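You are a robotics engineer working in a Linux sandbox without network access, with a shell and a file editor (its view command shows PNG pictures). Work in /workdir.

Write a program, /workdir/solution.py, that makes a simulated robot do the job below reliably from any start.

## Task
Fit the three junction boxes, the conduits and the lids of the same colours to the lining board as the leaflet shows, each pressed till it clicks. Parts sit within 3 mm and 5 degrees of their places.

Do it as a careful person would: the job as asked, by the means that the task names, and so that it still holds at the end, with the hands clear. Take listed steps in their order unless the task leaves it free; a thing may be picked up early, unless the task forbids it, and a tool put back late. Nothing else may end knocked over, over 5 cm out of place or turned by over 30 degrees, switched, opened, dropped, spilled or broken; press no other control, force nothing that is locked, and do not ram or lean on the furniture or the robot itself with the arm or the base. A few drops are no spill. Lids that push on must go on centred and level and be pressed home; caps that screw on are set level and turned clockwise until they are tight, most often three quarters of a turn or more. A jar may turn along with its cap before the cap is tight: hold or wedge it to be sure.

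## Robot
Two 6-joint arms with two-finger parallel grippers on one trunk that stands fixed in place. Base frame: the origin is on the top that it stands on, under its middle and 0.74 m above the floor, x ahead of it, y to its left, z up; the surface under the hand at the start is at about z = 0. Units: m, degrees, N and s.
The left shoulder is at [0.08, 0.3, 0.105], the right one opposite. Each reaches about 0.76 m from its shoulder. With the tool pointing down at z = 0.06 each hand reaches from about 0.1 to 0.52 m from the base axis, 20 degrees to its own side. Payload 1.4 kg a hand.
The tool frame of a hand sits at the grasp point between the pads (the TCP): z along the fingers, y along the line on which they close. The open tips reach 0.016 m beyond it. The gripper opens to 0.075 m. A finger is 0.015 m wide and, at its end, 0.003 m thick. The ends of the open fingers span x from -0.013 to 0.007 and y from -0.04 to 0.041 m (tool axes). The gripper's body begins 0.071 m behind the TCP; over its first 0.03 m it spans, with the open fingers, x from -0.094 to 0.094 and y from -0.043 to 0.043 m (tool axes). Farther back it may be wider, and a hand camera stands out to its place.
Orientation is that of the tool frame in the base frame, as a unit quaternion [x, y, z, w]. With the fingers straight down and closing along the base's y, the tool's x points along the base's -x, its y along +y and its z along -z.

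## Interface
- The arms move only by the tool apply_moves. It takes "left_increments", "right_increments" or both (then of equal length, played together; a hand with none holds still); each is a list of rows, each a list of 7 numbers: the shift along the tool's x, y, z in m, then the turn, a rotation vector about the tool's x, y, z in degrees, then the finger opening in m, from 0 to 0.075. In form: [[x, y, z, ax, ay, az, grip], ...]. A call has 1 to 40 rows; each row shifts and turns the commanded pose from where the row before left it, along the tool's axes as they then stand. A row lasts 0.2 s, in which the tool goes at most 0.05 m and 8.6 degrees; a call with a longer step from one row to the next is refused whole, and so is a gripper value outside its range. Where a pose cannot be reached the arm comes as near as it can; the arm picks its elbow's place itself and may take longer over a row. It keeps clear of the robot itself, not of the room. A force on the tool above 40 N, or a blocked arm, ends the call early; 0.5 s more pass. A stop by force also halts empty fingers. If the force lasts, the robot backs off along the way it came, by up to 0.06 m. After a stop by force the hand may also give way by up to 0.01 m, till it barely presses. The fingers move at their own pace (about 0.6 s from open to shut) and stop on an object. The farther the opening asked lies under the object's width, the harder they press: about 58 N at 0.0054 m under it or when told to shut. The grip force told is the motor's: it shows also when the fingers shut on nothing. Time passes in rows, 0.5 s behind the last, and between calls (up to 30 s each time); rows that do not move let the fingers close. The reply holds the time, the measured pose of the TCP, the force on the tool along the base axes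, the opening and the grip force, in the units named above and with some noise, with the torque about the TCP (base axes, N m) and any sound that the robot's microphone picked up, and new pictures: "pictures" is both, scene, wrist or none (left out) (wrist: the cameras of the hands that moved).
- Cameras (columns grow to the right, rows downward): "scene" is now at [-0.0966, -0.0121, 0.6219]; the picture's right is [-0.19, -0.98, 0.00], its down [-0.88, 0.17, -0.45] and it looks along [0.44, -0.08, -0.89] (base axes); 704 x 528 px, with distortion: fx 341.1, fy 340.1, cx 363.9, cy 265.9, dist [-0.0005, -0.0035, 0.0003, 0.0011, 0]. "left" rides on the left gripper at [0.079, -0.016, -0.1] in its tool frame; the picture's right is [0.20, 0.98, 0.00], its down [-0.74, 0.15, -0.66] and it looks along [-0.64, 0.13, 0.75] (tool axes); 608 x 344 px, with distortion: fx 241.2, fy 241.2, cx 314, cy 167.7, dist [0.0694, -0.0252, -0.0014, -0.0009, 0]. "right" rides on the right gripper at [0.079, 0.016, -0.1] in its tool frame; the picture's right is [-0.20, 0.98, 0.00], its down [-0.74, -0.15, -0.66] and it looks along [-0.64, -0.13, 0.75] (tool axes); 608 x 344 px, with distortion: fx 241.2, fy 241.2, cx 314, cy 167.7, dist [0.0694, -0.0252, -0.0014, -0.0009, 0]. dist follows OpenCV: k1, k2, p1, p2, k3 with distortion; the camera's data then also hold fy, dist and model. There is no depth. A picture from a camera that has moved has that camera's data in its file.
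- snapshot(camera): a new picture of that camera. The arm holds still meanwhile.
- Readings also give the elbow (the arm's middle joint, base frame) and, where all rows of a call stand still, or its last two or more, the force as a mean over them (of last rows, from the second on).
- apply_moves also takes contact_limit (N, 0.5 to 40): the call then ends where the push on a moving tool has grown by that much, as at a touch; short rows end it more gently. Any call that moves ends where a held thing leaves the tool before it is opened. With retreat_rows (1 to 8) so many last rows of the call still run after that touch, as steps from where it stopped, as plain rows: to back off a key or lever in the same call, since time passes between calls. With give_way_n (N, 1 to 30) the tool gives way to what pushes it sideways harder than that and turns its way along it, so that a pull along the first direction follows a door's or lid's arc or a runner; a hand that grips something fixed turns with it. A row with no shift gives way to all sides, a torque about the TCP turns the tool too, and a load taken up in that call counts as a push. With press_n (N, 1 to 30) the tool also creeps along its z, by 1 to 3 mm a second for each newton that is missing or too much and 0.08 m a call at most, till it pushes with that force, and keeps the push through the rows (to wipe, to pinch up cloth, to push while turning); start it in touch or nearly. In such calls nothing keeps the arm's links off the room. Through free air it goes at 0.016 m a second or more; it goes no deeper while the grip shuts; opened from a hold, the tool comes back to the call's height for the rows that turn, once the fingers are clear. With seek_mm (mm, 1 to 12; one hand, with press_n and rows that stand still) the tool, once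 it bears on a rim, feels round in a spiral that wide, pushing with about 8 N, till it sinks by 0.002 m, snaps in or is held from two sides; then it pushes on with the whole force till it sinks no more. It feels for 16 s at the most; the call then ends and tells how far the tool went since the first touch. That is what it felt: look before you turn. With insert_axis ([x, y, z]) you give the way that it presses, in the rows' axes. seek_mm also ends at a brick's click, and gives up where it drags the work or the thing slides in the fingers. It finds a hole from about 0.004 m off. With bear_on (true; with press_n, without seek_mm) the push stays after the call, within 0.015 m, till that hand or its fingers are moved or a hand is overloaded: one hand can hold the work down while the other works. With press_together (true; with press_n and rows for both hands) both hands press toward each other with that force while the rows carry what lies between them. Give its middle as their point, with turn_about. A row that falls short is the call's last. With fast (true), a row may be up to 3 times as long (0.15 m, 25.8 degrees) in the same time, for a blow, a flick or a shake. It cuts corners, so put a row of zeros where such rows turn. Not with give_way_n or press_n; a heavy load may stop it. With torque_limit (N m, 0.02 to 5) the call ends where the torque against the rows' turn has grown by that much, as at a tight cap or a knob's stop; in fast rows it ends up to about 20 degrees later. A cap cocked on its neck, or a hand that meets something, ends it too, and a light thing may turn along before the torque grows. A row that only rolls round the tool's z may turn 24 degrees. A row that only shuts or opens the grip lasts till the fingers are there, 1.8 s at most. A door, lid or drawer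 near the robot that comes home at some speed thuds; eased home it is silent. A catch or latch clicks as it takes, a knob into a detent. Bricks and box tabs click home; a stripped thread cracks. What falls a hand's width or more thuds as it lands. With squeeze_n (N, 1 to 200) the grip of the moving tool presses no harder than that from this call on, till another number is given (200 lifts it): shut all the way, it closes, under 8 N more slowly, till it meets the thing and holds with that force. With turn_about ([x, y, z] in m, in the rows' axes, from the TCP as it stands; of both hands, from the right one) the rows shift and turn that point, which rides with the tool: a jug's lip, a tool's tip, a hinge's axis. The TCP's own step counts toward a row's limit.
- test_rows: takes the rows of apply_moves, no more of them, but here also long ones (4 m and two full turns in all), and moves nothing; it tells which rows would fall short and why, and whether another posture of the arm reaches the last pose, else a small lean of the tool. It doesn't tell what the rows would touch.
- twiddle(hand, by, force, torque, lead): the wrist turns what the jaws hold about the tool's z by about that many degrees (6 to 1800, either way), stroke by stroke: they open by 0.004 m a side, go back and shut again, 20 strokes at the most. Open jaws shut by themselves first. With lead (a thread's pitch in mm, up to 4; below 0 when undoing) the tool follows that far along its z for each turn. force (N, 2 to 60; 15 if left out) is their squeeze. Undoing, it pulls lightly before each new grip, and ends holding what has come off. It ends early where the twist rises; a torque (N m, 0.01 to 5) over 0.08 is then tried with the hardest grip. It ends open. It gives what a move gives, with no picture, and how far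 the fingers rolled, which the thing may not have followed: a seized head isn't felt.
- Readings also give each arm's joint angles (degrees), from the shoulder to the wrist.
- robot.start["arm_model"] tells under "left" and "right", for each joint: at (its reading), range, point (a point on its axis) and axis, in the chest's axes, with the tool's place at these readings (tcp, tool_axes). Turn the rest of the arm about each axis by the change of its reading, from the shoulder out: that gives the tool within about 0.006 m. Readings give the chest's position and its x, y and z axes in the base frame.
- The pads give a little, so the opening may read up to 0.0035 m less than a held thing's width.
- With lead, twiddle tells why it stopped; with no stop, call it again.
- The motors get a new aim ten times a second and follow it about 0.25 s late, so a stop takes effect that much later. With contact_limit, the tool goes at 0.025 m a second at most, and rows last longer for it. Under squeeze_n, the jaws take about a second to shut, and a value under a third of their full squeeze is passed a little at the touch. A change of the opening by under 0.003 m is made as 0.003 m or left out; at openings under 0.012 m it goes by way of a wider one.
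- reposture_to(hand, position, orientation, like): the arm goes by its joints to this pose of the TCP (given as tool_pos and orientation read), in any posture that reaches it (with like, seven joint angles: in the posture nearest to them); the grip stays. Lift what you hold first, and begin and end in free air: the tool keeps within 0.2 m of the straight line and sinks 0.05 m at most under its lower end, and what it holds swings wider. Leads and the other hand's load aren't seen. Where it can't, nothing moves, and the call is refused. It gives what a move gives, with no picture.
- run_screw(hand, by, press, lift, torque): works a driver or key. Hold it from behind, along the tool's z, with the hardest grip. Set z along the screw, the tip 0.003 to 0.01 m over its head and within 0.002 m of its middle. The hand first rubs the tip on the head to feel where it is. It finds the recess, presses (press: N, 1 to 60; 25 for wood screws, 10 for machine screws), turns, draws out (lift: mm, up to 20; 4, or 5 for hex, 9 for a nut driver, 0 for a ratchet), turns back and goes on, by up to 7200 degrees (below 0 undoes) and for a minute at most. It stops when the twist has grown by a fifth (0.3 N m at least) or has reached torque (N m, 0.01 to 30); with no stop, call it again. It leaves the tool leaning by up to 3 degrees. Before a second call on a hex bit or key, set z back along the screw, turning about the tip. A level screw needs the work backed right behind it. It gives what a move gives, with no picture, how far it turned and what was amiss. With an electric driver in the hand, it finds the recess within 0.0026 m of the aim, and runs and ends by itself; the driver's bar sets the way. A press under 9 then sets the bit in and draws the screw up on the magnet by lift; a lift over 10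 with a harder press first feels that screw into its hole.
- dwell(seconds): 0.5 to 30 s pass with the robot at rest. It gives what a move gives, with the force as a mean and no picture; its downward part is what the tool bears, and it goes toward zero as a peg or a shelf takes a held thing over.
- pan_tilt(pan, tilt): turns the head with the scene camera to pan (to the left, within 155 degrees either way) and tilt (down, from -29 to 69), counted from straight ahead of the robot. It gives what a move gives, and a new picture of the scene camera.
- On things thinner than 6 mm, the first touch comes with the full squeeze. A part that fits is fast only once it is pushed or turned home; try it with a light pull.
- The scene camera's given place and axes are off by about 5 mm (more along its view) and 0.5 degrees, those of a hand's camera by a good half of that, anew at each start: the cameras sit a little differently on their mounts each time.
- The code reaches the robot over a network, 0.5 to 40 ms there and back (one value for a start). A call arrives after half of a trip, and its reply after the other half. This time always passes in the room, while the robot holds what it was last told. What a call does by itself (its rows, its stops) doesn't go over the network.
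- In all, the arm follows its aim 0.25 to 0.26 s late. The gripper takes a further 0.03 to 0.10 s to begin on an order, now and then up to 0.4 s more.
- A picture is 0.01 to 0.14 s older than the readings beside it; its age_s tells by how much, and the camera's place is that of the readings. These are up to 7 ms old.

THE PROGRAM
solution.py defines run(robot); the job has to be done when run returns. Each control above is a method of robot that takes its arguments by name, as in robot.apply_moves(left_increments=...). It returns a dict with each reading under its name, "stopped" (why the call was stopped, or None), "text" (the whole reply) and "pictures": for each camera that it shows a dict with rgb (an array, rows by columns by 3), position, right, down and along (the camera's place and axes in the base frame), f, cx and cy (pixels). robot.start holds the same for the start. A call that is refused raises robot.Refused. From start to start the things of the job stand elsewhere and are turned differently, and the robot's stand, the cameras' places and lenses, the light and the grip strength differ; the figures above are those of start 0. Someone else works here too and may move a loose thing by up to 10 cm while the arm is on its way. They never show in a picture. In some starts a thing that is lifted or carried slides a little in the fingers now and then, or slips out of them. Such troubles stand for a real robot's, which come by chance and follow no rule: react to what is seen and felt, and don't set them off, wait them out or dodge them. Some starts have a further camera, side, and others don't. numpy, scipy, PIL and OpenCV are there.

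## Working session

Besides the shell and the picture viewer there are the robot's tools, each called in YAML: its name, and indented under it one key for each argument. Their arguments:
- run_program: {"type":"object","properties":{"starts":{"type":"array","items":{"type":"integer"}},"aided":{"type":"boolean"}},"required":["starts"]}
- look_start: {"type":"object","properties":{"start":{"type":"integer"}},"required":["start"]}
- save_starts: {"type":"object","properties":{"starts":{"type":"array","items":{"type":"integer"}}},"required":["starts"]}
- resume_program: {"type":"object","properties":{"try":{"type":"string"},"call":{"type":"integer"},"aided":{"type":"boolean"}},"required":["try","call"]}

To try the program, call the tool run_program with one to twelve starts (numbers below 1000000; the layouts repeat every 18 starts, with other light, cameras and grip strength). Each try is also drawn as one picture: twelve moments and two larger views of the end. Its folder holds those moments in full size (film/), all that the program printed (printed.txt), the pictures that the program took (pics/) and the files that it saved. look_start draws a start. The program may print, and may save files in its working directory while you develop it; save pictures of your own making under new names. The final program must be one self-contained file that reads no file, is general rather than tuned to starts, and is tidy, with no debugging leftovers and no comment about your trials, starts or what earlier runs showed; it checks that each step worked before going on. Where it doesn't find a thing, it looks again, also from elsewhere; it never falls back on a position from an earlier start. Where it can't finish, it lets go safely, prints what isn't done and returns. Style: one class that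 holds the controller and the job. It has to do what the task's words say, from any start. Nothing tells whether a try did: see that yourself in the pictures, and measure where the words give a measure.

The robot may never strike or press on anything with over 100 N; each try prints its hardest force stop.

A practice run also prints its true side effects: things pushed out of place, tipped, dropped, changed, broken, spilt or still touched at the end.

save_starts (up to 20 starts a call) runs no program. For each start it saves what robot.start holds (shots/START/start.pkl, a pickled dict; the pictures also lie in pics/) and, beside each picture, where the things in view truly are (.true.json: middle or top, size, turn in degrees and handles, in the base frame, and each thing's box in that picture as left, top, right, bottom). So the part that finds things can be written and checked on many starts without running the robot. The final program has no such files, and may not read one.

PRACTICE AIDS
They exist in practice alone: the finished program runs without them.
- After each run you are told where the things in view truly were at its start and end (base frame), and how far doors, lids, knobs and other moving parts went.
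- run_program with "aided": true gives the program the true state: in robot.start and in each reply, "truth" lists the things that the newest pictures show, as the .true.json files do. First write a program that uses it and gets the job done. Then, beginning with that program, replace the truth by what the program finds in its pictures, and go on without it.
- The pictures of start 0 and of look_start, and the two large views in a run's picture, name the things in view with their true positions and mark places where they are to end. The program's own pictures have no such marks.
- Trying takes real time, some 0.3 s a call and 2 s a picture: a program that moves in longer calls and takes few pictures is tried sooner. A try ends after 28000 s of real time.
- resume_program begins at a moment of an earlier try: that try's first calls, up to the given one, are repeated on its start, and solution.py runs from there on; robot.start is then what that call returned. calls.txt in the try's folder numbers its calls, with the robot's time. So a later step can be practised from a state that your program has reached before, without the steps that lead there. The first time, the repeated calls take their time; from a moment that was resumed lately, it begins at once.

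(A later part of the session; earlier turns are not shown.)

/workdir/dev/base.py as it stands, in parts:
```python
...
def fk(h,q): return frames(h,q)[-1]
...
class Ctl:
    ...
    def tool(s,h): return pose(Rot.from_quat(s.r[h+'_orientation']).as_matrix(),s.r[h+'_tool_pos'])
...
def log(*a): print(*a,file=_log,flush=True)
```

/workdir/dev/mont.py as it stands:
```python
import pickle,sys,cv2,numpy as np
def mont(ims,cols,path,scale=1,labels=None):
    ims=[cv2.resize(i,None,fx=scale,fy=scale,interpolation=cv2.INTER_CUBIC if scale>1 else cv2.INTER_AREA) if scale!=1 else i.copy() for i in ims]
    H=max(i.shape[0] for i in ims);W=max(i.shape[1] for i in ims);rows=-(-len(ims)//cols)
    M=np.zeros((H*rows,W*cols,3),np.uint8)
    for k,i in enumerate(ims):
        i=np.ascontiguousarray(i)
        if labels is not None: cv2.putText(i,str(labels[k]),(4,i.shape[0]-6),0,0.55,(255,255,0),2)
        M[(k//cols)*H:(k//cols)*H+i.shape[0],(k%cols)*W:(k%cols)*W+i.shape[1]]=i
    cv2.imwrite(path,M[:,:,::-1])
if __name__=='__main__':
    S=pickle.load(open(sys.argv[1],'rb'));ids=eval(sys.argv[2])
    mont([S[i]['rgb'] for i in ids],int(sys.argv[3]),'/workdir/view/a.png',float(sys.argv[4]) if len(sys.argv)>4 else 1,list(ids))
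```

View /workdir/view/a.png

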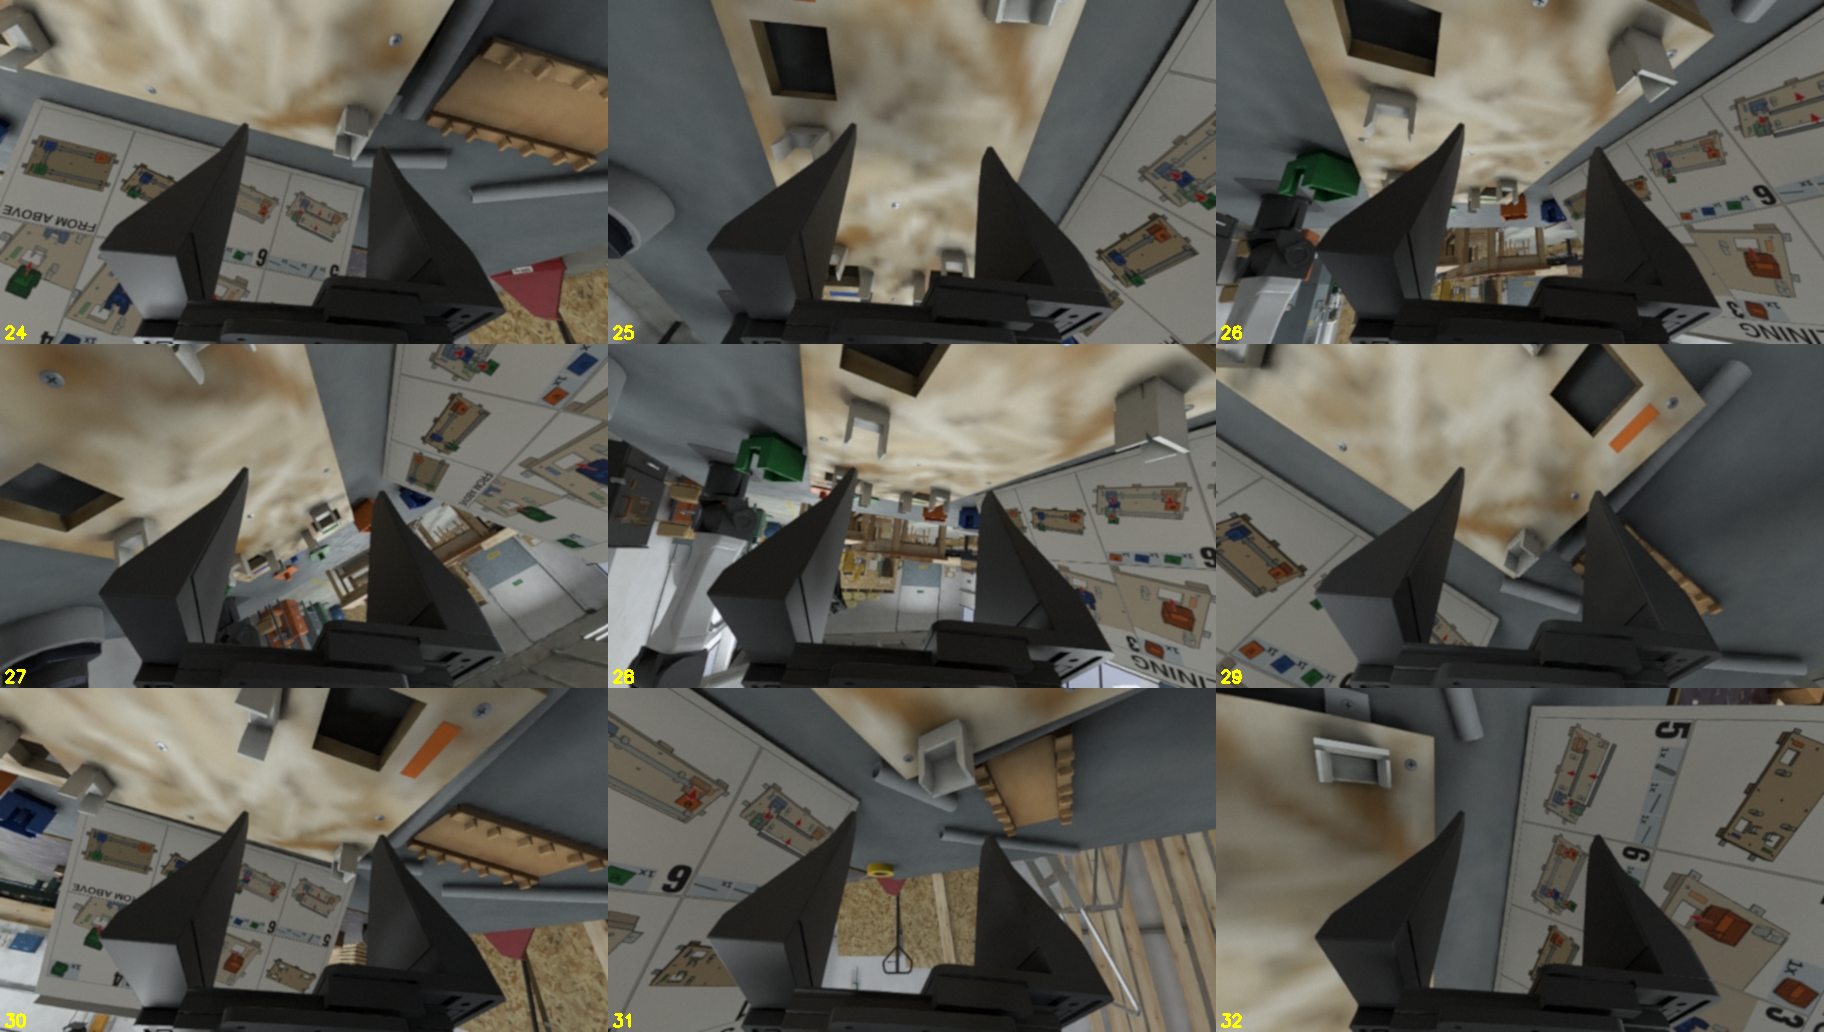

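```bash
mkdir -p /workdir/src; cd /workdir/src; cat > a_geometry.py <<'E'
"""Fit the junction boxes, conduits and lids to the lining board.

Lengths are in metres and angles in degrees, except in the shape models, which are in
millimetres. Poses are 4x4 matrices; most helpers also take stacks of them.
"""
from functools import lru_cache, partial
from types import SimpleNamespace

import cv2
import numpy as np
from scipy.spatial import ConvexHull
from scipy.spatial.transform import Rotation

# ---------------------------------------------------------------- poses

inv = np.linalg.inv
norm = partial(np.linalg.norm, axis=-1)


def shift(x=0.0, y=0.0, z=0.0):
    offset = np.stack(np.broadcast_arrays(x, y, z), -1)
    pose = np.zeros(offset.shape[:-1] + (4, 4)) + np.eye(4)
    pose[..., :3, 3] = offset
    return pose


def turn(axis, degrees):
    angle, i, j = np.radians(degrees), (axis + 1) % 3, (axis + 2) % 3
    pose = np.zeros(np.shape(angle) + (4, 4)) + np.eye(4)
    pose[..., i, i] = pose[..., j, j] = np.cos(angle)
    pose[..., j, i], pose[..., i, j] = np.sin(angle), -np.sin(angle)
    return pose


rx, ry, rz = (partial(turn, axis) for axis in range(3))


def twist(step):
    """The pose of a shift followed by a rotation vector (radians)."""
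    step = np.asarray(step, float)
    pose = shift(step[..., 0], step[..., 1], step[..., 2])
    pose[..., :3, :3] = Rotation.from_rotvec(step[..., 3:]).as_matrix()
    return pose


def between(a, b):
    """The twist, in the axes of a, that leads from pose a to pose b."""
    step = inv(a) @ b
    return np.concatenate([step[..., :3, 3], Rotation.from_matrix(step[..., :3, :3]).as_rotvec()], -1)


def apart(a, b):
    """Distance and angle between two poses."""
    step = between(a, b)
    return norm(step[..., :3]), np.degrees(norm(step[..., 3:]))


def move(pose, points):
    return points @ pose[..., :3, :3].swapaxes(-1, -2) + pose[..., None, :3, 3]


def spread(millimetres, degrees):
    """Covariance of a twist with these standard deviations."""
    return np.diag(np.r_[np.ones(3) * millimetres / 1000, np.radians(np.ones(3) * degrees)] ** 2)


def ramp(value, low, high):
    return np.clip((value - low) / (high - low), 0, 1)


# ---------------------------------------------------------------- arms
# Joints: azimuth, shoulder, elbow, wrist pitch, wrist side tilt, roll.

SIDE = {'left': 1.0, 'right': -1.0}
DOWN = np.diag([-1.0, 1.0, -1.0, 1.0])
UPPER_ARM, FOREARM, WRIST, HAND = 0.264, (0.245, 0.0, 0.06), 0.074, (-0.044, 0.0, -0.1663)
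LOWEST = np.array([-140.0, -80, 8, -82, -80, -112])
HIGHEST = np.array([140.0, 110, 168, 83, 80, 112])


def links(hand, joints):
    """Frames of the shoulder, elbow, both wrist joints and the tool."""
    q = np.moveaxis(np.asarray(joints, float), -1, 0)
    shoulder = shift(0.06, 0.3 * SIDE[hand], 0.105) @ rz(q[0]) @ shift(0.02) @ ry(q[1])
    elbow = shoulder @ shift(z=UPPER_ARM) @ ry(q[2] - 90)
    pitch = elbow @ shift(*FOREARM) @ ry(q[3] - 90)
    side = pitch @ shift(z=-WRIST) @ rx(q[4])
    return shoulder, elbow, pitch, side, side @ rz(q[5]) @ shift(*HAND) @ DOWN


def forward(hand, joints):
    return links(hand, joints)[-1]


def inverse(hand, tool):
    """Elbow-up joint angles of a tool pose; NaN where it is out of reach."""
    x, y, z = np.moveaxis((tool @ shift(*HAND))[..., :3, 3] - (0.06, 0.3 * SIDE[hand], 0.105), -1, 0)
    azimuth = np.degrees(np.arctan2(y, x))
    along = (rz(-azimuth) @ tool)[..., :3, 2]
    side, lean = np.degrees(np.arcsin(np.clip(along[..., 1], -1, 1))), np.arctan2(along[..., 0], -along[..., 2])
    out, up = np.hypot(x, y) - WRIST * np.sin(lean) - 0.02, z + WRIST * np.cos(lean)
    span = np.hypot(out, up)
    cosine = (UPPER_ARM ** 2 + span ** 2 - norm(FOREARM) ** 2) / (2 * UPPER_ARM * span)
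    shoulder = np.arctan2(out, up) - np.arccos(np.where(abs(cosine) < 0.995, cosine, np.nan))
    forearm = np.arctan2(out - UPPER_ARM * np.sin(shoulder), up - UPPER_ARM * np.cos(shoulder))
    forearm = np.degrees(forearm + np.arctan2(FOREARM[2], FOREARM[0]))
    shoulder, lean = np.degrees(shoulder), np.degrees(lean)
    rest = rx(-side) @ ry(lean) @ rz(-azimuth) @ tool @ DOWN
    roll = np.degrees(np.arctan2(rest[..., 1, 0], rest[..., 0, 0]))
    return np.stack([azimuth, shoulder, forearm - shoulder, 180 - lean - forearm, side, roll], -1)


def slack(joints):
    """Degrees left to the nearest joint limit."""
    return np.nan_to_num(np.minimum(joints - LOWEST, HIGHEST - joints), nan=-99).min(-1)


E
cat > b_models.py <<'E'
# ---------------------------------------------------------------- shapes
# A model is a union of convex solids, each given by its corners and its material.

ORANGE, BLUE, GREEN, WOOD, DARK, PALE, METAL, BACKGROUND = range(8)
COLOURS = {ORANGE: 'orange', BLUE: 'blue', GREEN: 'green'}
BOARD_TOP = 0.040
HOLES = {ORANGE: (-70, 130), BLUE: (-70, -130), GREEN: (70, -130)}
NOTCHES = {ORANGE: (270,), BLUE: (0, 90), GREEN: (90, 180)}
CLIPS = ((-70, 75, 0), (-70, -75, 0), (70, -75, 0), (70, 173.5, 0), (-25, -130, 90), (25, -130, 90))
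# Length, middle and heading of each conduit on the board.
CONDUITS = {'short': (104, 0, -130, 0), 'medium': (224, -70, 0, 90), 'long': (292, 70, 34, 90)}
# Sections of a finger: z, front x, back x, thickness.
FINGER = np.array([(15, 6, -4.6, 2.7), (3, 6.4, -15, 3.8), (-22, 8.8, -32, 8), (-44, 9.2, -53, 17), (-60, 8.3, -86, 28)])


def block(x0, x1, y0, y1, z0, z1):
    return np.array([(x, y, z) for x in (x0, x1) for y in (y0, y1) for z in (z0, z1)], float)


def square(half, z0, z1):
    return block(-half, half, -half, half, z0, z1)


def cylinder(radius, z0, z1):
    angles = np.arange(24) * np.pi / 12
    return np.array([(radius * np.cos(a), radius * np.sin(a), z) for a in angles for z in (z0, z1)])


def build(solids, spacing=2.5):
    """Face planes for ray casting, points along the edges, and bounding boxes."""
    planes, counts, edges = [], [], []
    for corners, _ in solids:
        hull = ConvexHull(corners)
        faces = hull.equations
        distinct = faces[np.unique(faces.round(4) + 0.0, axis=0, return_index=True)[1]]
        planes.append(distinct * (1, 1, 1, 0.001))
        counts.append(len(distinct))
        for i, triangle in enumerate(hull.simplices):
            for corner, j in enumerate(hull.neighbors[i]):
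                if j > i and faces[i, :3] @ faces[j, :3] < 0.9999:
                    a, b = corners[np.delete(triangle, corner)]
                    count = max(1, round(norm(b - a) / spacing))
                    edges += [((a + (b - a) * (k + 0.5) / count) / 1000, (b - a) / norm(b - a), faces[i, :3], faces[j, :3])
                              for k in range(count)]
    points, tangents, left, right = np.array(edges).swapaxes(0, 1)
    return SimpleNamespace(
        planes=np.vstack(planes), first=np.cumsum(counts) - counts, owner=np.repeat(np.arange(len(solids)), counts),
        materials=np.array([material for _, material in solids]), points=points, tangents=tangents, left=left, right=right,
        corners=np.vstack([corners for corners, _ in solids]) / 1000,
        bounds=np.array([(corners.min(0), corners.max(0)) for corners, _ in solids]) / 1000)


def board_model():
    """Origin: middle of the top face."""
    half, solids = 24.2, []
    for x, holes in ((-70, (-130, 130)), (70, (-130,))):
        cuts = [-200] + [y + side * half for y in holes for side in (-1, 1)] + [200]
        solids += [(block(x - half, x + half, y0, y1, -15, 0), WOOD) for y0, y1 in zip(cuts[::2], cuts[1::2])]
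    solids += [(block(x0, x1, -200, 200, -15, 0), WOOD) for x0, x1 in ((-115, -70 - half), (half - 70, 70 - half), (70 + half, 115))]
    for colour, (x, y) in HOLES.items():
        solids.append((block(x - 20, x + 20, np.sign(y) * 167, np.sign(y) * 179, 0, 0.3), colour))
    cheek = np.array([(x, y, z) for x, z in ((10.5, 0), (14.5, 0), (14.5, 34), (12.6, 34), (10.5, 29)) for y in (-7, 7)])
    for x, y, heading in CLIPS:
        place = shift(x, y) @ rz(heading)
        solids += [(move(place, corners), METAL) for corners in (block(-10.5, 10.5, -7, 7, 0, 12.5), cheek, cheek * (-1, 1, 1))]
    solids.append((block(55.5, 84.5, 180.5, 185.6, 0, 34), METAL))
    return build(solids)


def box_model(colour):
    """Origin: where the body rests on the board. Each notch has a stop for its conduit behind it."""
    solids = [square(23.4, -12, 0), square(28, 0, 3)]
    cheek = np.array([(x, y, z) for x in (24.6, 28) for y, z in ((11, 0), (28, 0), (28, 41), (12.8, 41), (11, 37.6))])
    notched = [cheek, cheek * (1, -1, 1), block(24.6, 28, -11, 11, 0, 11.6), block(14.4, 17.5, -4, 4, 0, 28)]
    for heading in (0, 90, 180, 270):
        wall = notched if heading in NOTCHES[colour] else [block(24.6, 28, -28, 28, 0, 41)]
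        solids += [move(rz(heading), corners) for corners in wall]
    return build([(corners, colour) for corners in solids])


def lid_model(colour):
    """Origin: where the plate rests on the box."""
    return build([(corners, colour) for corners in (square(23.8, -5, 0), square(28, 0, 3), cylinder(7.8, 3, 23))])


def conduit_model(length):
    """Origin: the middle, with x along the axis."""
    return build([(move(ry(90), cylinder(10, -length / 2, length / 2)), PALE)])


@lru_cache(maxsize=None)
def finger_model(gap):
    rings = [np.array([(front, 0, z), (front, thick, z), (back, 0, z), (0.7 * back + 0.3 * front, 0.8 * thick, z)])
             for z, front, back, thick in FINGER]
    solids = [(np.vstack(pair) + (0, gap / 2, 0)) * (1, side, 1) for pair in zip(rings, rings[1:]) for side in (-1, 1)]
    return build([(corners, DARK) for corners in solids + [block(-96, 7, -gap / 2 - 33, gap / 2 + 33, -130, -60)]])


E
cat > c_vision.py <<'E'
# ---------------------------------------------------------------- pictures
# A scene is a list of (model, pose in the camera's frame); the thing sought comes first.


def prepare(shot, camera):
    """A picture with its lens data and, for each material, how much each pixel looks like it."""
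    rgb = shot['rgb'].astype(np.float32)
    level = np.log(cv2.GaussianBlur(rgb, (0, 0), 0.8) + 8)
    red, blue, light = level[..., 0] - level[..., 1], level[..., 2] - level[..., 1], level.mean(2)
    exposed = (light > 3.5) & (light < 5.5)
    for radius in (0.25, 0.15, 0.08, 0.06):
        grey = exposed & (np.hypot(red, blue) < radius)
        if grey.any():
            red, blue = red - np.median(red[grey]), blue - np.median(blue[grey])
    looks = np.zeros((8,) + light.shape, np.float32)
    looks[ORANGE] = ramp(red, 0.28, 0.45) * ramp(red - blue, 0.5, 0.8)
    looks[BLUE] = ramp(blue - red, 0.2, 0.45) * ramp(blue, 0.08, 0.2)
    looks[GREEN] = ramp(-red, 0.12, 0.35) * ramp(-blue, 0.05, 0.2)
    looks[WOOD] = ramp(red - blue, 0.08, 0.25) * ramp(red, -0.1, 0) * (1 - looks[ORANGE])
    looks[DARK] = 1.6 * ramp(-light, -5.1, -3.5)
    axes, _, back = np.linalg.svd(np.array([shot['right'], shot['down'], shot['along']]).T)
    given = shift(*shot['position'])
    given[:3, :3] = axes @ back
    lens = np.array([[shot['f'], 0, shot['cx']], [0, shot.get('fy', shot['f']), shot['cy']], [0, 0, 1.0]])
    return SimpleNamespace(camera=camera, given=given, lens=lens, distortion=np.array(shot.get('dist', [0.0] * 5), float),
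                           size=np.array(light.shape[::-1]), looks=looks, light=light, warmth=red - blue,
                           sharp=np.log(cv2.GaussianBlur(rgb, (0, 0), 0.6) + 20))


def project(picture, points):
    k1, k2, p1, p2, k3 = picture.distortion.tolist()
    depth = np.maximum(points[..., 2], 1e-3)
    x, y = points[..., 0] / depth, points[..., 1] / depth
    r = np.minimum(x * x + y * y, 3.0)
    gain = 1 + r * (k1 + r * (k2 + r * k3))
    x, y = x * gain + 2 * p1 * x * y + p2 * (r + 2 * x * x), y * gain + p1 * (r + 2 * y * y) + 2 * p2 * x * y
    return np.stack([x, y], -1) * picture.lens.diagonal()[:2] + picture.lens[:2, 2]


def rays(picture, pixels):
    pixels = np.asarray(pixels, float).reshape(-1, 1, 2)
    flat = cv2.undistortPoints(pixels, picture.lens, picture.distortion).reshape(-1, 2)
    return np.c_[flat, np.ones(len(flat))]


def inside(picture, pixels, border=0):
    return ((pixels > border) & (pixels < picture.size - 1 - border)).all(-1)


def sample(image, pixels):
    return cv2.remap(image, pixels.astype(np.float32), None, cv2.INTER_LINEAR, borderMode=cv2.BORDER_REPLICATE)


def cast(scene, directions):
    """Depth, material, surface normal and scene index of what each ray meets first."""
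    count = len(directions)
    depth, material = np.full(count, 9.0), np.full(count, BACKGROUND)
    normal, which = np.zeros((count, 3)), np.full(count, -1)
    units = directions / norm(directions)[:, None]
    for index, (model, pose) in enumerate(scene):
        middle = move(pose, model.corners.mean(0))[0]
        near = np.flatnonzero(norm(np.cross(units, middle)) < norm(move(pose, model.corners) - middle).max())
        normals = model.planes[:, :3] @ pose[:3, :3].T
        slope = (directions[near] @ normals.T + 1e-12).astype(np.float32)
        reach = (normals @ pose[:3, 3] - model.planes[:, 3]).astype(np.float32) / slope
        entries = np.where(slope < 0, reach, np.float32(-9))
        enter = np.maximum.reduceat(entries, model.first, axis=1)
        leave = np.minimum.reduceat(np.where(slope > 0, reach, np.float32(9)), model.first, axis=1)
        enter[(enter >= leave) | (enter < 0.005)] = 9
        hit = enter.min(1) < depth[near]
        solid, near = enter[hit].argmin(1), near[hit]
        face = np.where(model.owner == solid[:, None], entries[hit], -9).argmax(1)
        depth[near], material[near], normal[near], which[near] = enter[hit].min(1), model.materials[solid], normals[face], index
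    return depth, material, normal, which


def render(picture, scene, cell=4):
    """Coarse images of the depth, the material and the scene index that the picture should show."""
    grid = np.mgrid[0:picture.size[0]:cell, 0:picture.size[1]:cell].T
    depth, material, _, which = cast(scene, rays(picture, grid + (cell - 1) / 2))
    return [cv2.resize(image.reshape(grid.shape[:2]).astype(np.float32), tuple(picture.size), interpolation=cv2.INTER_NEAREST)
            for image in (depth, material, which)]


def visible_edges(picture, scene, most=1500):
    """Points on the first model's edges that should show, with the materials on both sides of them."""
    model, pose = scene[0]
    points, eye = move(pose, model.points), inv(pose)[:3, 3] - model.points
    left, right = (eye * model.left).sum(1) > 0, (eye * model.right).sum(1) > 0
    rounded = (model.left * model.right).sum(1) > 0.9
    pixels = project(picture, points)
    shown = np.flatnonzero(np.where(rounded, left != right, left | right) & inside(picture, pixels, 3)
                           & (norm(points[:, :2]) < 1.7 * points[:, 2]))
    if len(shown) < 10:
        return None
    shown = shown[np.linspace(0, len(shown) - 1, min(most, len(shown))).astype(int)]
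    points, pixels = points[shown], pixels[shown]
    along = project(picture, points + 1e-4 * model.tangents[shown] @ pose[:3, :3].T) - pixels
    along /= norm(along)[:, None] + 1e-12
    across = along @ [[0, 1], [-1, 0]]
    probes = pixels + np.array([-1.6, -0.05, 0.05, 1.6])[:, None, None] * across
    depth, material, normal, which = (a.reshape(4, -1, *a.shape[1:]) for a in cast(scene, rays(picture, probes)))
    nearest = depth[1:3].min(0) - points[:, 2]
    keep = (nearest > -0.0015) & (nearest < 0.002) & (which[1:3] == 0).any(0)
    keep &= (material[1] != material[2]) | ((normal[1] * normal[2]).sum(1) < 0.8) | (abs(depth[1] - depth[2]) > 0.004)
    keep &= (material[0] == material[1]) & (material[2] == material[3]) & (material[1:3] != DARK).any(0)
    if keep.sum() < 10:
        return None
    return SimpleNamespace(points=model.points[shown[keep]], pixels=pixels[keep], along=along[keep], across=across[keep],
                           behind=material[0, keep], ahead=material[3, keep])


def match_edges(picture, edges, reach):
    """For each edge point, how far across it the picture's best edge lies, and how good that is."""
    steps = np.arange(-reach - 2, reach + 2.01, 0.5)
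    pixels = edges.pixels[:, None] + steps[:, None] * edges.across[:, None]
    profile = sum(sample(picture.sharp, pixels + k * edges.along[:, None]) for k in (-1.5, 0, 1.5)) / 3
    slope = norm(profile[:, 5:-3] - profile[:, 3:-5])
    looks, rows = np.array([sample(image, pixels) for image in picture.looks]), np.arange(len(pixels))
    behind, ahead = looks[edges.behind, rows], looks[edges.ahead, rows]
    change = (behind - ahead)[:, :-8] - (behind - ahead)[:, 8:]
    crease = np.where(edges.behind[:, None] <= WOOD, 0.5 * np.minimum(behind[:, :-8], behind[:, 8:]), 0.5)
    unmarked = (edges.behind == edges.ahead) | (np.minimum(edges.behind, edges.ahead) > DARK)
    quality = np.where(unmarked[:, None], crease, ramp(change, 0, 0.67)) * slope / (slope + 0.08) * ramp(slope, 0.015, 0.04)
    quality *= np.exp(-0.5 * (steps[4:-4] / reach) ** 2)
    quality = quality[:, 1:-1] * (slope[:, 1:-1] >= slope[:, :-2]) * (slope[:, 1:-1] > slope[:, 2:])
    best = quality.argmax(1)
    before, at, after = (slope[rows, best + k] for k in range(3))
    refinement = 0.25 * np.clip((before - after) / np.minimum(before - 2 * at + after, -1e-6), -1, 1)
    return steps[best + 5] + refinement, quality[rows, best]


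def align(picture, scene, doubt, count=1500):
    """Coarse pose of the first model: a random search for where its outline meets changes of material."""
    (model, prior), rng = scene[0], np.random.default_rng(0)
    steps = rng.multivariate_normal(np.zeros(6), doubt, 3 * count)
    best, weights = np.zeros(6), inv(doubt)
    uncovered = (render(picture, scene[1:])[1] != DARK).astype(np.float32)
    for number, width in enumerate((10, 7, 5, 3)):
        edges = visible_edges(picture, [(model, prior @ twist(best))] + scene[1:] * (number > 0))
        if edges is None:
            break
        material = np.minimum(edges.behind, edges.ahead)
        odds = (edges.behind != edges.ahead) * ((material <= WOOD) + 2.0 * (material < WOOD))
        if np.count_nonzero(odds) < 10:
            break
        chosen = rng.choice(len(odds), min(np.count_nonzero(odds), 250), replace=False, p=odds / odds.sum())
        outward = 0.7 * width * edges.across[chosen] * np.where(edges.behind == material, 1, -1)[chosen, None]
        steps[0] = best
        pixels = project(picture, move(prior @ twist(steps), edges.points[chosen]).astype(np.float32))
        contrast = np.zeros(pixels.shape[:2])
        for kind in set(material[chosen]):
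            image, mine = cv2.GaussianBlur(picture.looks[kind], (0, 0), 0.6 * width), material[chosen] == kind
            contrast[:, mine] = sample(image, pixels[:, mine] - outward[mine]) - sample(image, pixels[:, mine] + outward[mine])
        score = (contrast * inside(picture, pixels) * sample(uncovered, pixels)).mean(1) - 0.002 * (steps @ weights * steps).sum(1)
        elite = steps[np.argsort(-score)[:count // 30]]
        best = elite[0]
        steps = rng.choice(elite, count) + rng.multivariate_normal(np.zeros(6), 0.3 * np.cov(elite.T) + 0.002 * doubt, count)
    return prior @ twist(best)


def track(picture, scene, doubt, start=None, reaches=(6, 4, 2.5, 2)):
    """Fine pose of the first model by a robust fit of its edges, with its covariance and the share that fits."""
    (model, prior), weights = scene[0], inv(doubt)
    pose = prior if start is None else start
    for reach in reaches:
        edges = visible_edges(picture, [(model, pose)] + scene[1:])
        if edges is None:
            return SimpleNamespace(pose=prior, doubt=doubt, fit=0.0, count=0)
        offset, quality = match_edges(picture, edges, reach)
        goal = edges.pixels + offset[:, None] * edges.across
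        for scale in (reach / 2, reach / 3.5, max(reach / 6, 0.5)):
            nudged = pose @ twist(np.r_[np.zeros((1, 6)), 1e-5 * np.eye(6)])
            misses = ((goal - project(picture, move(nudged, edges.points))) * edges.across).sum(-1)
            miss, slopes = misses[0], (misses[0] - misses[1:]) / 1e-5
            weighted = slopes * quality / (1 + (miss / scale) ** 2) ** 2 / (3 * scale) ** 2
            information = weighted @ slopes.T + weights
            pose = pose @ twist(np.linalg.solve(information, weighted @ miss - weights @ between(prior, pose)))
    fit = np.mean((abs(miss) < 1) & (quality > 0.1))
    return SimpleNamespace(pose=pose, doubt=inv(information), fit=fit, count=len(miss))


E
cat > /workdir/dev/lib.py <<'E'
import glob,pickle,sys,time,os
_src=''.join(open(f).read() for f in sorted(glob.glob('/workdir/src/[a-y]_*.py')))
open('/tmp/all_src.py','w').write(_src)
exec(compile(_src,'/tmp/all_src.py','exec'))
from mont import mont
np.set_printoptions(precision=4,suppress=True,linewidth=170)
def survey(s): return pickle.load(open(glob.glob(f'/workdir/runs/01[01]_start{s}/shots.pkl')[0],'rb'))
def draw(rgb,p,scene,scale=2,im=None,col=(255,0,255)):
    if im is None: im=cv2.resize(rgb,None,fx=scale,fy=scale,interpolation=cv2.INTER_CUBIC)
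    e=visible_edges(p,scene,most=9000)
    if e is not None:
        for u in e.pixels:
            x,y=np.round((u+0.5)*scale-0.5).astype(int);im[y:y+2,x:x+2]=col
    return im
def xyz(T): return np.r_[T[:3,3]*1000,Rotation.from_matrix(T[:3,:3]).as_euler('xyz',degrees=True)].round(1)
E
cd /workdir/dev; OMP_NUM_THREADS=1 python3 - <<'E'
from lib import *
import base
q=np.array([20,10,100,50,12,-30.]);print(abs(forward('left',q)-base.fk('left',q)).max(),inverse('left',forward('left',np.array([q,q+3]))))
B=board_model();ims=[]
def top(p,C,img,z,xr,yr,res):
    X,Y=np.meshgrid(np.arange(xr[1],xr[0],-res),np.arange(yr[1],yr[0],-res),indexing='ij')
    return sample(img,project(p,move(inv(C),np.stack([X,Y,0*X+z],-1))))
for s in(18,23,28,31):
    sh=survey(s)[0];p=prepare(sh,'scene')
    ims.append(top(p,p.given,sh['rgb'],0.04,(0,0.8),(-0.8,0.8),0.002))
    ims.append(top(p,p.given,(np.stack([p.looks[WOOD]*.6+p.looks[ORANGE],p.looks[WOOD]*.6+p.looks[GREEN],p.looks[WOOD]*.6+p.looks[BLUE]],-1).clip(0,1)*255).astype(np.uint8),0.04,(0,0.8),(-0.8,0.8),0.002))
mont(ims,2,'/workdir/view/a.png',0.8)
E
```

```text
0.0 [[ 20.  10. 100.  50.  12. -30.]
 [ 23.  13. 103.  53.  15. -27.]]
```

View /workdir/view/a.png

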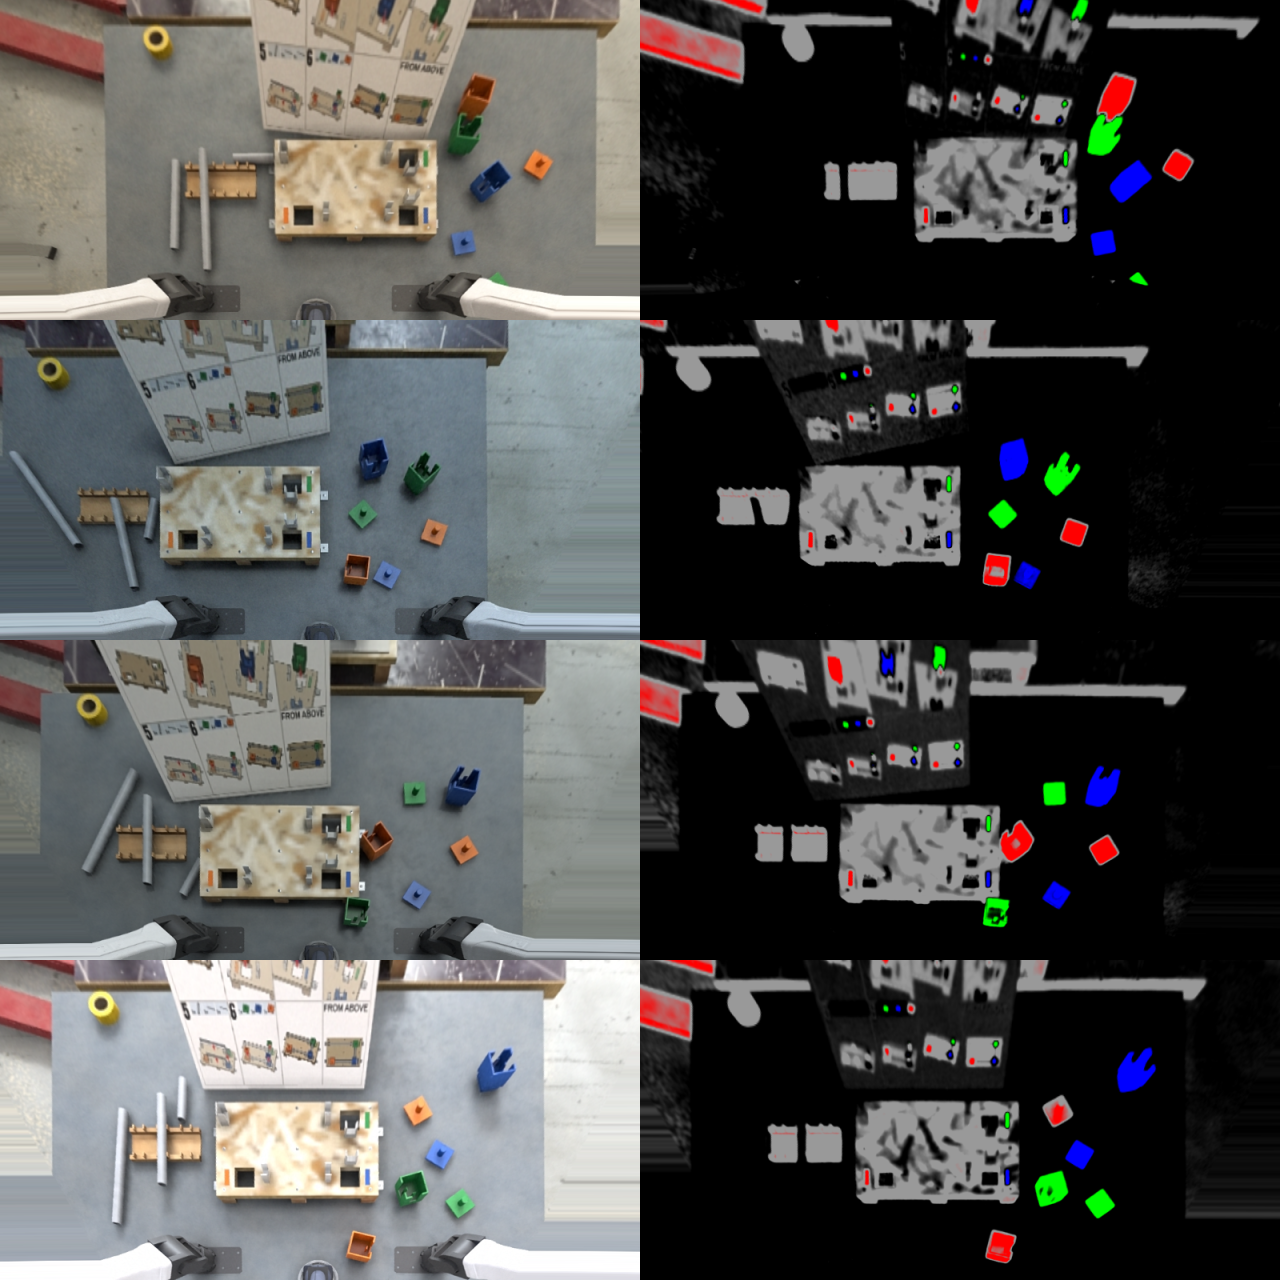

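```bash
cd /workdir/dev; cat > t8.py <<'E'
from lib import *
rows=[]
def chroma(rgb,p,C):
    rgb=cv2.GaussianBlur(rgb.astype(np.float32),(0,0),0.8);L=np.log(rgb+4);u=L[...,0]-L[...,1];v=L[...,2]-L[...,1]
    X,Y=np.meshgrid(np.arange(0.1,0.6,0.01),np.arange(-0.55,0.55,0.01));uv=project(p,move(inv(C),np.stack([X,Y,0*X],-1)))
    return rgb,u-np.median(sample(u,uv)),v-np.median(sample(v,uv)),np.median(sample(u,uv)),np.median(sample(v,uv))
import json
sets=[(s,survey(s)[0]) for s in range(18,36)]
for s in range(18):
    sh=pickle.load(open(f'../shots/{s}/start.pkl','rb'))['pictures']['scene'];sh['truth']=json.load(open(glob.glob(f'../shots/{s}/pics/*scene*.true.json')[0]))['things'];sets.append((s,sh))
for s,sh in sets:
    p=prepare(sh,'scene');rgb,u,v,u0,v0=chroma(sh['rgb'],p,p.given);out=[]
    T=sh['truth'];T=T['things'] if isinstance(T,dict) else T
    for t in T:
        if t['name'] not in('box lid',): continue
        P=move(inv(p.given)@shift(*t['centre'][:2])@rz(t['yaw']),np.array([[x,y,0.008] for x in(-.016,0,.016) for y in(-.016,0,.016)]));uv=project(p,P)[None]
        out.append((np.median(sample(u,uv)),np.median(sample(v,uv)),np.median(sample(rgb,uv).max(-1))))
    w=(p.looks[WOOD]>0.9)&(p.light>4.3);X,Y=np.meshgrid(np.arange(0.34,0.40,0.004),np.arange(0.05,0.7,0.004));uv=project(p,move(inv(p.given),np.stack([X,Y,0*X],-1)))
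    U,V=sample(u,uv).ravel(),sample(v,uv).ravel();k=(U-V>0.3);k=k&(U>np.percentile(U[k],70))
    print(s,'wb %.2f %.2f'%(u0,v0),' '.join('(%.2f %.2f %d)'%o for o in sorted(out)),'rack %.2f %.2f'%(np.median(U[k]),np.median(V[k])))
E
OMP_NUM_THREADS=1 python3 t8.py
```

```text
18 wb 0.02 -0.06 (-0.25 0.44 153) (-0.01 0.02 253) (0.60 -0.73 196) rack 0.24 -0.33
19 wb -0.04 -0.00 (-0.59 -0.47 127) (-0.32 0.49 151) (0.56 -0.49 193) rack 0.25 -0.33
20 wb -0.05 0.06 (-0.54 -0.41 144) (-0.21 0.37 193) (0.58 -0.64 203) rack 0.26 -0.36
21 wb -0.03 -0.04 (-0.64 -0.51 121) (-0.34 0.52 141) (0.60 -0.59 183) rack 0.26 -0.33
22 wb -0.01 -0.05 (-0.62 -0.47 112) (-0.36 0.54 106) (0.66 -0.82 158) rack 0.28 -0.37
23 wb -0.12 0.06 (-0.47 -0.37 130) (-0.14 0.32 173) (0.52 -0.41 184) rack 0.27 -0.34
24 wb -0.03 0.03 (-0.68 -0.50 156) (-0.17 0.34 211) (0.53 -0.50 232) rack 0.24 -0.33
25 wb 0.04 -0.05 (-0.49 -0.38 119) (-0.20 0.41 135) (0.49 -0.38 182) rack 0.26 -0.34
26 wb -0.02 0.02 (-0.50 -0.39 111) (-0.20 0.41 133) (0.53 -0.44 153) rack 0.24 -0.33
27 wb -0.01 -0.03 (-0.59 -0.46 161) (-0.30 0.49 174) (0.56 -0.63 218) rack 0.27 -0.36
28 wb -0.06 0.02 (-0.48 -0.39 139) (-0.15 0.33 164) (0.55 -0.45 199) rack 0.27 -0.38
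29 wb -0.00 -0.03 (-0.43 -0.36 148) (-0.32 0.48 169) (0.58 -0.64 233) rack 0.25 -0.33
30 wb -0.01 -0.02 (-0.41 -0.33 164) (-0.22 0.38 178) (0.38 -0.25 230) rack 0.26 -0.36
31 wb -0.03 0.03 (-0.60 -0.48 197) (-0.29 0.46 238) (0.41 -0.50 253) rack 0.25 -0.33
32 wb 0.05 -0.08 (-0.37 -0.30 150) (-0.27 0.46 137) (0.31 -0.18 170) rack 0.24 -0.35
33 wb 0.02 -0.02 (-0.55 -0.44 127) (0.53 -0.41 165) (0.69 -1.07 105) rack 0.25 -0.32
34 wb -0.01 -0.03 (-0.59 -0.47 116) (-0.25 0.46 139) (0.60 -0.58 184) rack 0.28 -0.37
35 wb -0.02 -0.00 (-0.55 -0.42 145) (-0.23 0.43 159) (0.55 -0.46 210) rack 0.26 -0.34
0 wb -0.03 -0.02 (-0.68 -0.49 97) (-0.30 0.50 117) (0.61 -0.64 140) rack 0.26 -0.34
1 wb -0.04 -0.03 (-0.72 -0.53 129) (0.03 0.01 171) (0.03 0.01 175) rack 0.25 -0.33
2 wb -0.00 -0.08 (-0.36 0.54 119) (-0.01 0.02 41) (0.01 -0.00 137) rack 0.24 -0.32
3 wb -0.01 0.01 (-0.56 -0.43 139) (0.01 0.02 118) (0.44 -0.31 83) rack 0.23 -0.31
4 wb -0.08 0.06 (-0.48 -0.38 115) (0.05 -0.02 80) (0.56 -0.49 146) rack 0.27 -0.34
5 wb -0.06 0.01 (-0.53 -0.42 122) (-0.28 0.48 133) (0.56 -0.57 178) rack 0.23 -0.35
6 wb -0.07 0.09 (-0.67 -0.49 119) (-0.20 0.40 171) (0.53 -0.41 182) rack 0.21 -0.27
7 wb -0.04 -0.00 (-0.49 -0.37 84) (-0.27 0.44 107) (0.46 -0.35 205) rack 0.22 -0.30
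8 wb 0.03 -0.03 (-0.64 -0.48 144) (-0.27 0.45 155) (0.54 -0.66 211) rack 0.23 -0.33
9 wb 0.02 -0.01 (-0.29 0.46 137) (0.54 -0.52 181) rack 0.25 -0.37
10 wb 0.00 -0.00 (-0.52 -0.39 109) (-0.21 0.40 148) (0.57 -0.57 185) rack 0.25 -0.36
11 wb -0.05 0.03 (-0.29 -0.24 152) (0.04 -0.00 122) (0.06 -0.04 21) rack 0.26 -0.34
12 wb 0.07 -0.07 (-0.36 -0.26 189) (-0.26 0.41 195) (0.41 -0.33 252) rack 0.26 -0.36
13 wb 0.00 -0.05 (-0.29 -0.22 140) (-0.25 0.42 129) (0.53 -0.45 145) rack 0.26 -0.36
14 wb 0.03 -0.04 (-0.41 -0.29 140) (-0.28 0.43 155) (0.38 -0.31 187) rack 0.23 -0.34
15 wb -0.03 0.02 (-0.54 -0.39 113) (-0.32 0.51 118) (0.51 -0.40 165) rack 0.25 -0.31
16 wb -0.02 -0.04 (-0.47 -0.35 137) (-0.23 0.43 125) (0.49 -0.40 199) rack 0.26 -0.36
17 wb -0.02 -0.05 (-0.66 -0.49 121) (0.43 -0.26 62) rack 0.24 -0.32
```

```bash
cd /workdir/src; python3 - <<'E'
s=open('c_vision.py').read()
s=s.replace("""    level = np.log(cv2.GaussianBlur(rgb, (0, 0), 0.8) + 8)
""","""    level = np.log(cv2.GaussianBlur(rgb, (0, 0), 0.8) + 6)
    level[..., 0] += 0.08 * ramp(rgb[..., 0], 244, 254) * (rgb[..., 1] < 200)
""")
s=s.replace("""    looks[ORANGE] = ramp(red, 0.28, 0.45) * ramp(red - blue, 0.5, 0.8)
""","""    looks[ORANGE] = np.maximum(ramp(red, 0.32, 0.45), ramp(red + 0.6 * blue, 0.09, 0.17) * ramp(red, 0.12, 0.22))
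""")
s=s.replace("""def cast(scene""",'''def plan_view(picture, camera, image, height, cell):
    """An image resampled on a grid over the table at this height, and the grid's points."""
    grid = np.stack(np.meshgrid(np.arange(*TABLE[0], cell), np.arange(*TABLE[1], cell), height, indexing='ij'), -1)[:, :, 0]
    pixels = project(picture, move(inv(camera), grid))
    return sample(image, pixels) * inside(picture, pixels).astype(np.float32), grid


def best_overlay(views, grid, patches, headings):
    """Score and pose at which weighted rectangles (view, weight, x0, x1, y0, y1) cover the most of plan views."""
    cell, best = 1000 * (grid[1, 0, 0] - grid[0, 0, 0]), (-np.inf, None)
    radius = int(np.hypot(*abs(np.array(patches)[:, 2:].reshape(-1, 2, 2)).max((0, 2))) / cell) + 1
    offsets = np.c_[np.mgrid[-radius:radius + 1, -radius:radius + 1].reshape(2, -1).T * cell, np.zeros((2 * radius + 1) ** 2)]
    for heading in headings:
        x, y, _ = move(rz(-heading), offsets).T.reshape(3, 2 * radius + 1, -1)
        kernels = np.zeros((len(views),) + x.shape, np.float32)
        for view, weight, x0, x1, y0, y1 in patches:
            kernels[view] += weight * ramp(np.minimum(x - x0, x1 - x), -cell / 2, cell / 2) * ramp(np.minimum(y - y0, y1 - y), -cell / 2, cell / 2)
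        score = sum(cv2.filter2D(view, -1, kernel, borderType=cv2.BORDER_CONSTANT) for view, kernel in zip(views, kernels))
        score /= np.maximum(kernels, 0).sum()
        if score.max() > best[0]:
            best = score.max(), shift(*grid.reshape(-1, 3)[score.argmax()]) @ rz(heading)
    return best


def cast(scene''')
open('c_vision.py','w').write(s)
s=open('b_models.py').read()
s=s.replace("BOARD_TOP = 0.040\n","TABLE = ((-0.05, 0.76), (-0.9, 0.92))\nBOARD_TOP = 0.040\n")
open('b_models.py','w').write(s)
E
cd ../dev; cat > t9.py <<'E'
from lib import *
B=board_model();res={};ims=[]
for s in range(18,36):
    sh=survey(s)[0];t0=time.time();p=prepare(sh,'scene')
    views=[plan_view(p,p.given,p.looks[k],BOARD_TOP,0.006) for k in range(4)];grid=views[0][1];views=[v[0] for v in views]
    patches=[(WOOD,-1,-135,135,-220,220),(WOOD,2,-115,115,-200,200)]
    for c,(x,y) in HOLES.items(): patches+=[(WOOD,-3,x-24,x+24,y-24,y+24),(c,20,x-20,x+20,np.sign(y)*173-6,np.sign(y)*173+6)]
    sc,T=best_overlay(views,grid,patches,range(0,360,5));t1=time.time()
    T0=inv(p.given)@T;A=np.zeros((6,6));D=inv(T0);J=between(T0,twist(np.eye(6)*1e-5)@T0).T/1e-5
    Sc=J@spread([4,4,7],0.5)@J.T;Sb=spread([15,15,0.01],[0.001,0.001,3]);S=Sc+Sb
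    st=align(p,[(B,T0)],S);r=track(p,[(B,T0)],S,st);x=between(T0,r.pose)
    Tb=T@twist(Sb@inv(S)@x);C=Tb@inv(r.pose);res[s]=(Tb,C)
    print(s,'%.2f'%sc,xyz(T),xyz(Tb),'%.2f'%r.fit,r.count,xyz(inv(p.given)@C),'%.1f %.1f'%(t1-t0,time.time()-t1))
pickle.dump(res,open('boards.pkl','wb'))
E
OMP_NUM_THREADS=1 python3 t9.py
```

```text
18 0.59 [328. -90.  40.   0.   0.   0.] [325.6 -89.2  40.    0.   -0.    0.1] 0.75 627 [ 0.1  1.   5.2 -0.4  0.1 -0.1] 0.6 0.4
19 0.54 [316. -96.  40.   0.   0.   0.] [323.  -93.9  40.   -0.    0.    0.2] 0.78 611 [ 0.1  0.8  0.9 -0.1 -0.   0. ] 0.6 0.4
20 0.70 [322.   0.  40.   0.   0.   0.] [322.7  -1.2  40.    0.    0.    0.1] 0.80 643 [-0.1  1.8  7.3 -0.2  0.  -0. ] 0.6 0.4
21 0.63 [322.   0.  40.   0.   0.   0.] [324.9  -0.4  40.   -0.    0.   -0.3] 0.80 623 [-0.   0.5  1.  -0.1 -0.1  0. ] 0.6 0.4
22 0.66 [ 328. -198.   40.    0.    0.    0.] [ 333.9 -202.2   40.    -0.     0.     0.3] 0.81 577 [-0.3 -0.7 -5.4  0.1 -0.   0. ] 0.6 0.4
23 0.70 [316. 198.  40.   0.   0.   0.] [323.3 199.9  40.    0.    0.    0.1] 0.82 643 [ 0.1  0.7  0.1  0.2  0.1 -0.1] 0.6 0.4
24 0.52 [322. 204.  40.   0.   0.   0.] [327.  198.8  40.    0.    0.   -0.6] 0.78 624 [-0.3  1.1  3.  -0.2  0.2 -0.2] 0.6 0.4
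25 0.56 [322. 216.  40.   0.   0.   0.] [320.1 211.7  40.    0.   -0.    0.3] 0.77 586 [-0.3  1.5  6.9 -0.3  0.3 -0.2] 0.6 0.4
26 0.53 [322. 102.  40.   0.   0.   0.] [321.4 101.3  40.   -0.   -0.    0.4] 0.78 577 [-0.1  1.4  6.1 -0.3  0.  -0. ] 0.6 0.4
27 0.69 [316.  48.  40.   0.   0.   0.] [325.8  46.2  40.    0.    0.   -0.5] 0.82 592 [-0.1 -0.  -4.   0.3  0.1 -0.1] 0.6 0.4
28 0.74 [268. 102.  40.   0.   0.   0.] [273.  101.4  40.    0.   -0.   -0.3] 0.78 593 [-0.  -0.2 -2.7 -0.   0.1 -0.1] 0.6 0.4
29 0.63 [ 322. -102.   40.    0.    0.    0.] [ 323.1 -101.    40.     0.    -0.     0.3] 0.79 616 [ 0.1  1.   3.8 -0.3  0.  -0. ] 0.6 0.4
30 0.51 [310. 108.  40.   0.   0.   0.] [314.9 103.9  40.    0.    0.   -0.1] 0.77 576 [-0.3  1.5  4.7 -0.1  0.1 -0.2] 0.6 0.4
31 0.61 [328.  54.  40.   0.   0.   0.] [323.7  55.1  40.    0.    0.    0.2] 0.81 607 [ 0.1  1.6  8.3 -0.2  0.1 -0.1] 0.6 0.4
32 0.52 [328.  96.  40.   0.   0.   0.] [328.5  92.7  40.    0.   -0.   -0. ] 0.70 587 [-0.2  1.9  7.9 -0.5  0.  -0.1] 0.6 0.4
33 0.62 [ 340. -198.   40.    0.    0.    0.] [ 333.1 -196.4   40.     0.    -0.     0.1] 0.76 645 [ 0.1  0.7  5.5 -0.4  0.2 -0.1] 0.6 0.3
34 0.72 [322.  48.  40.   0.   0.   0.] [323.3  49.8  40.   -0.    0.   -0.4] 0.86 607 [ 0.1 -0.1 -0.9  0.1 -0.   0. ] 0.6 0.4
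35 0.64 [322. -96.  40.   0.   0.   0.] [327.8 -99.5  40.    0.   -0.    0.3] 0.75 617 [-0.2 -0.6 -4.9  0.1  0.  -0. ] 0.6 0.4
```

```bash
cd /workdir/dev; cat > t10.py <<'E'
from lib import *
from scipy.optimize import minimize
res=pickle.load(open('boards.pkl','rb'));data=[]
for s in range(18,36):
    sh=survey(s)[0];p=prepare(sh,'scene');T=sh['truth'];T=T['things'] if isinstance(T,dict) else T
    for t in T:
        if t['name']=='leaflet': data.append((s,sh,p,inv(res[s][1])@shift(*t['centre'][:2])@rz(t['yaw']+90)));sz=t['size']
print(sz)
def outline(b):
    x0,x1,h,w=b;t=np.linspace(0.05,0.95,30)[:,None];c=np.array([(x0,-w,0),(x0,w,0),(x1,w,h),(x1,-w,h)])/1000
    return np.vstack([c[i]+(c[(i+1)%4]-c[i])*t for i in range(4)])
for s,sh,p,T in data[:0]: pass
G=[(np.hypot(*np.gradient(cv2.GaussianBlur(p.light,(0,0),1.5))).clip(0,0.06),p,T) for s,sh,p,T in data]
f=lambda b:-np.mean([sample(g,project(p,move(T,outline(b)))[None]).mean() for g,p,T in G])
best=min((minimize(f,b,method='Nelder-Mead') for b in [(-96,x1,265,210) for x1 in(0,20,40,60)]),key=lambda r:r.fun);print(best.x,best.fun)
ims=[]
for s,sh,p,T in data[:4]:
    im=sh['rgb'].copy()
    for u in project(p,move(T,outline(best.x))).round().astype(int): cv2.circle(im,tuple(map(int,u)),1,(255,0,255),-1)
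    ims.append(im[20:300,150:550])
def top(p,C,img,z,xr,yr,res):
    X,Y=np.meshgrid(np.arange(xr[1],xr[0],-res),np.arange(yr[1],yr[0],-res),indexing='ij')
    im=cv2.remap(img,project(p,move(inv(C),np.stack([X,Y,0*X+z],-1))).astype(np.float32),None,cv2.INTER_CUBIC)
    for k in range(0,im.shape[0],40): im[k,::4]=(255,255,0)
    for k in range(0,im.shape[1],40): im[::4,k]=(255,255,0)
    return im
S=pickle.load(open('../runs/004_start16/shots.pkl','rb'));bp=pickle.load(open('bp2.pkl','rb'));print(type(bp),list(bp)[:40] if isinstance(bp,dict) else len(bp))
ims2=[]
for i,z in((24,-0.028),(24,-0.02),(31,-0.02)):
    p=prepare(S[i],'left');ims2.append(top(p,inv(bp[i]),S[i]['rgb'],z,(-0.12,0.12),(0.18,0.46),0.0005))
sh=survey(23)[0];p=prepare(sh,'scene');C=inv(res[23][0])@res[23][1]
ims2.append(top(p,C,sh['rgb'],-0.037,(-0.12,0.12),(-0.34,-0.06),0.0005))
sh=survey(27)[2];p=prepare(sh,'scene');p0=prepare(survey(27)[0],'scene');C=inv(res[27][0])@p.given@inv(p0.given)@res[27][1]
ims2.append(top(p,C,sh['rgb'],-0.028,(-0.12,0.12),(0.18,0.46),0.0005))
ims2.append(np.vstack(ims[:2])[:480])
mont(ims2,3,'/workdir/view/a.png',1)
E
OMP_NUM_THREADS=1 python3 t10.py
```

```text
Traceback (most recent call last):
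  File "/workdir/dev/t10.py", line 8, in <module>
    print(sz)
          ^^
NameError: name 'sz' is not defined. Did you mean: 'rz'?
```

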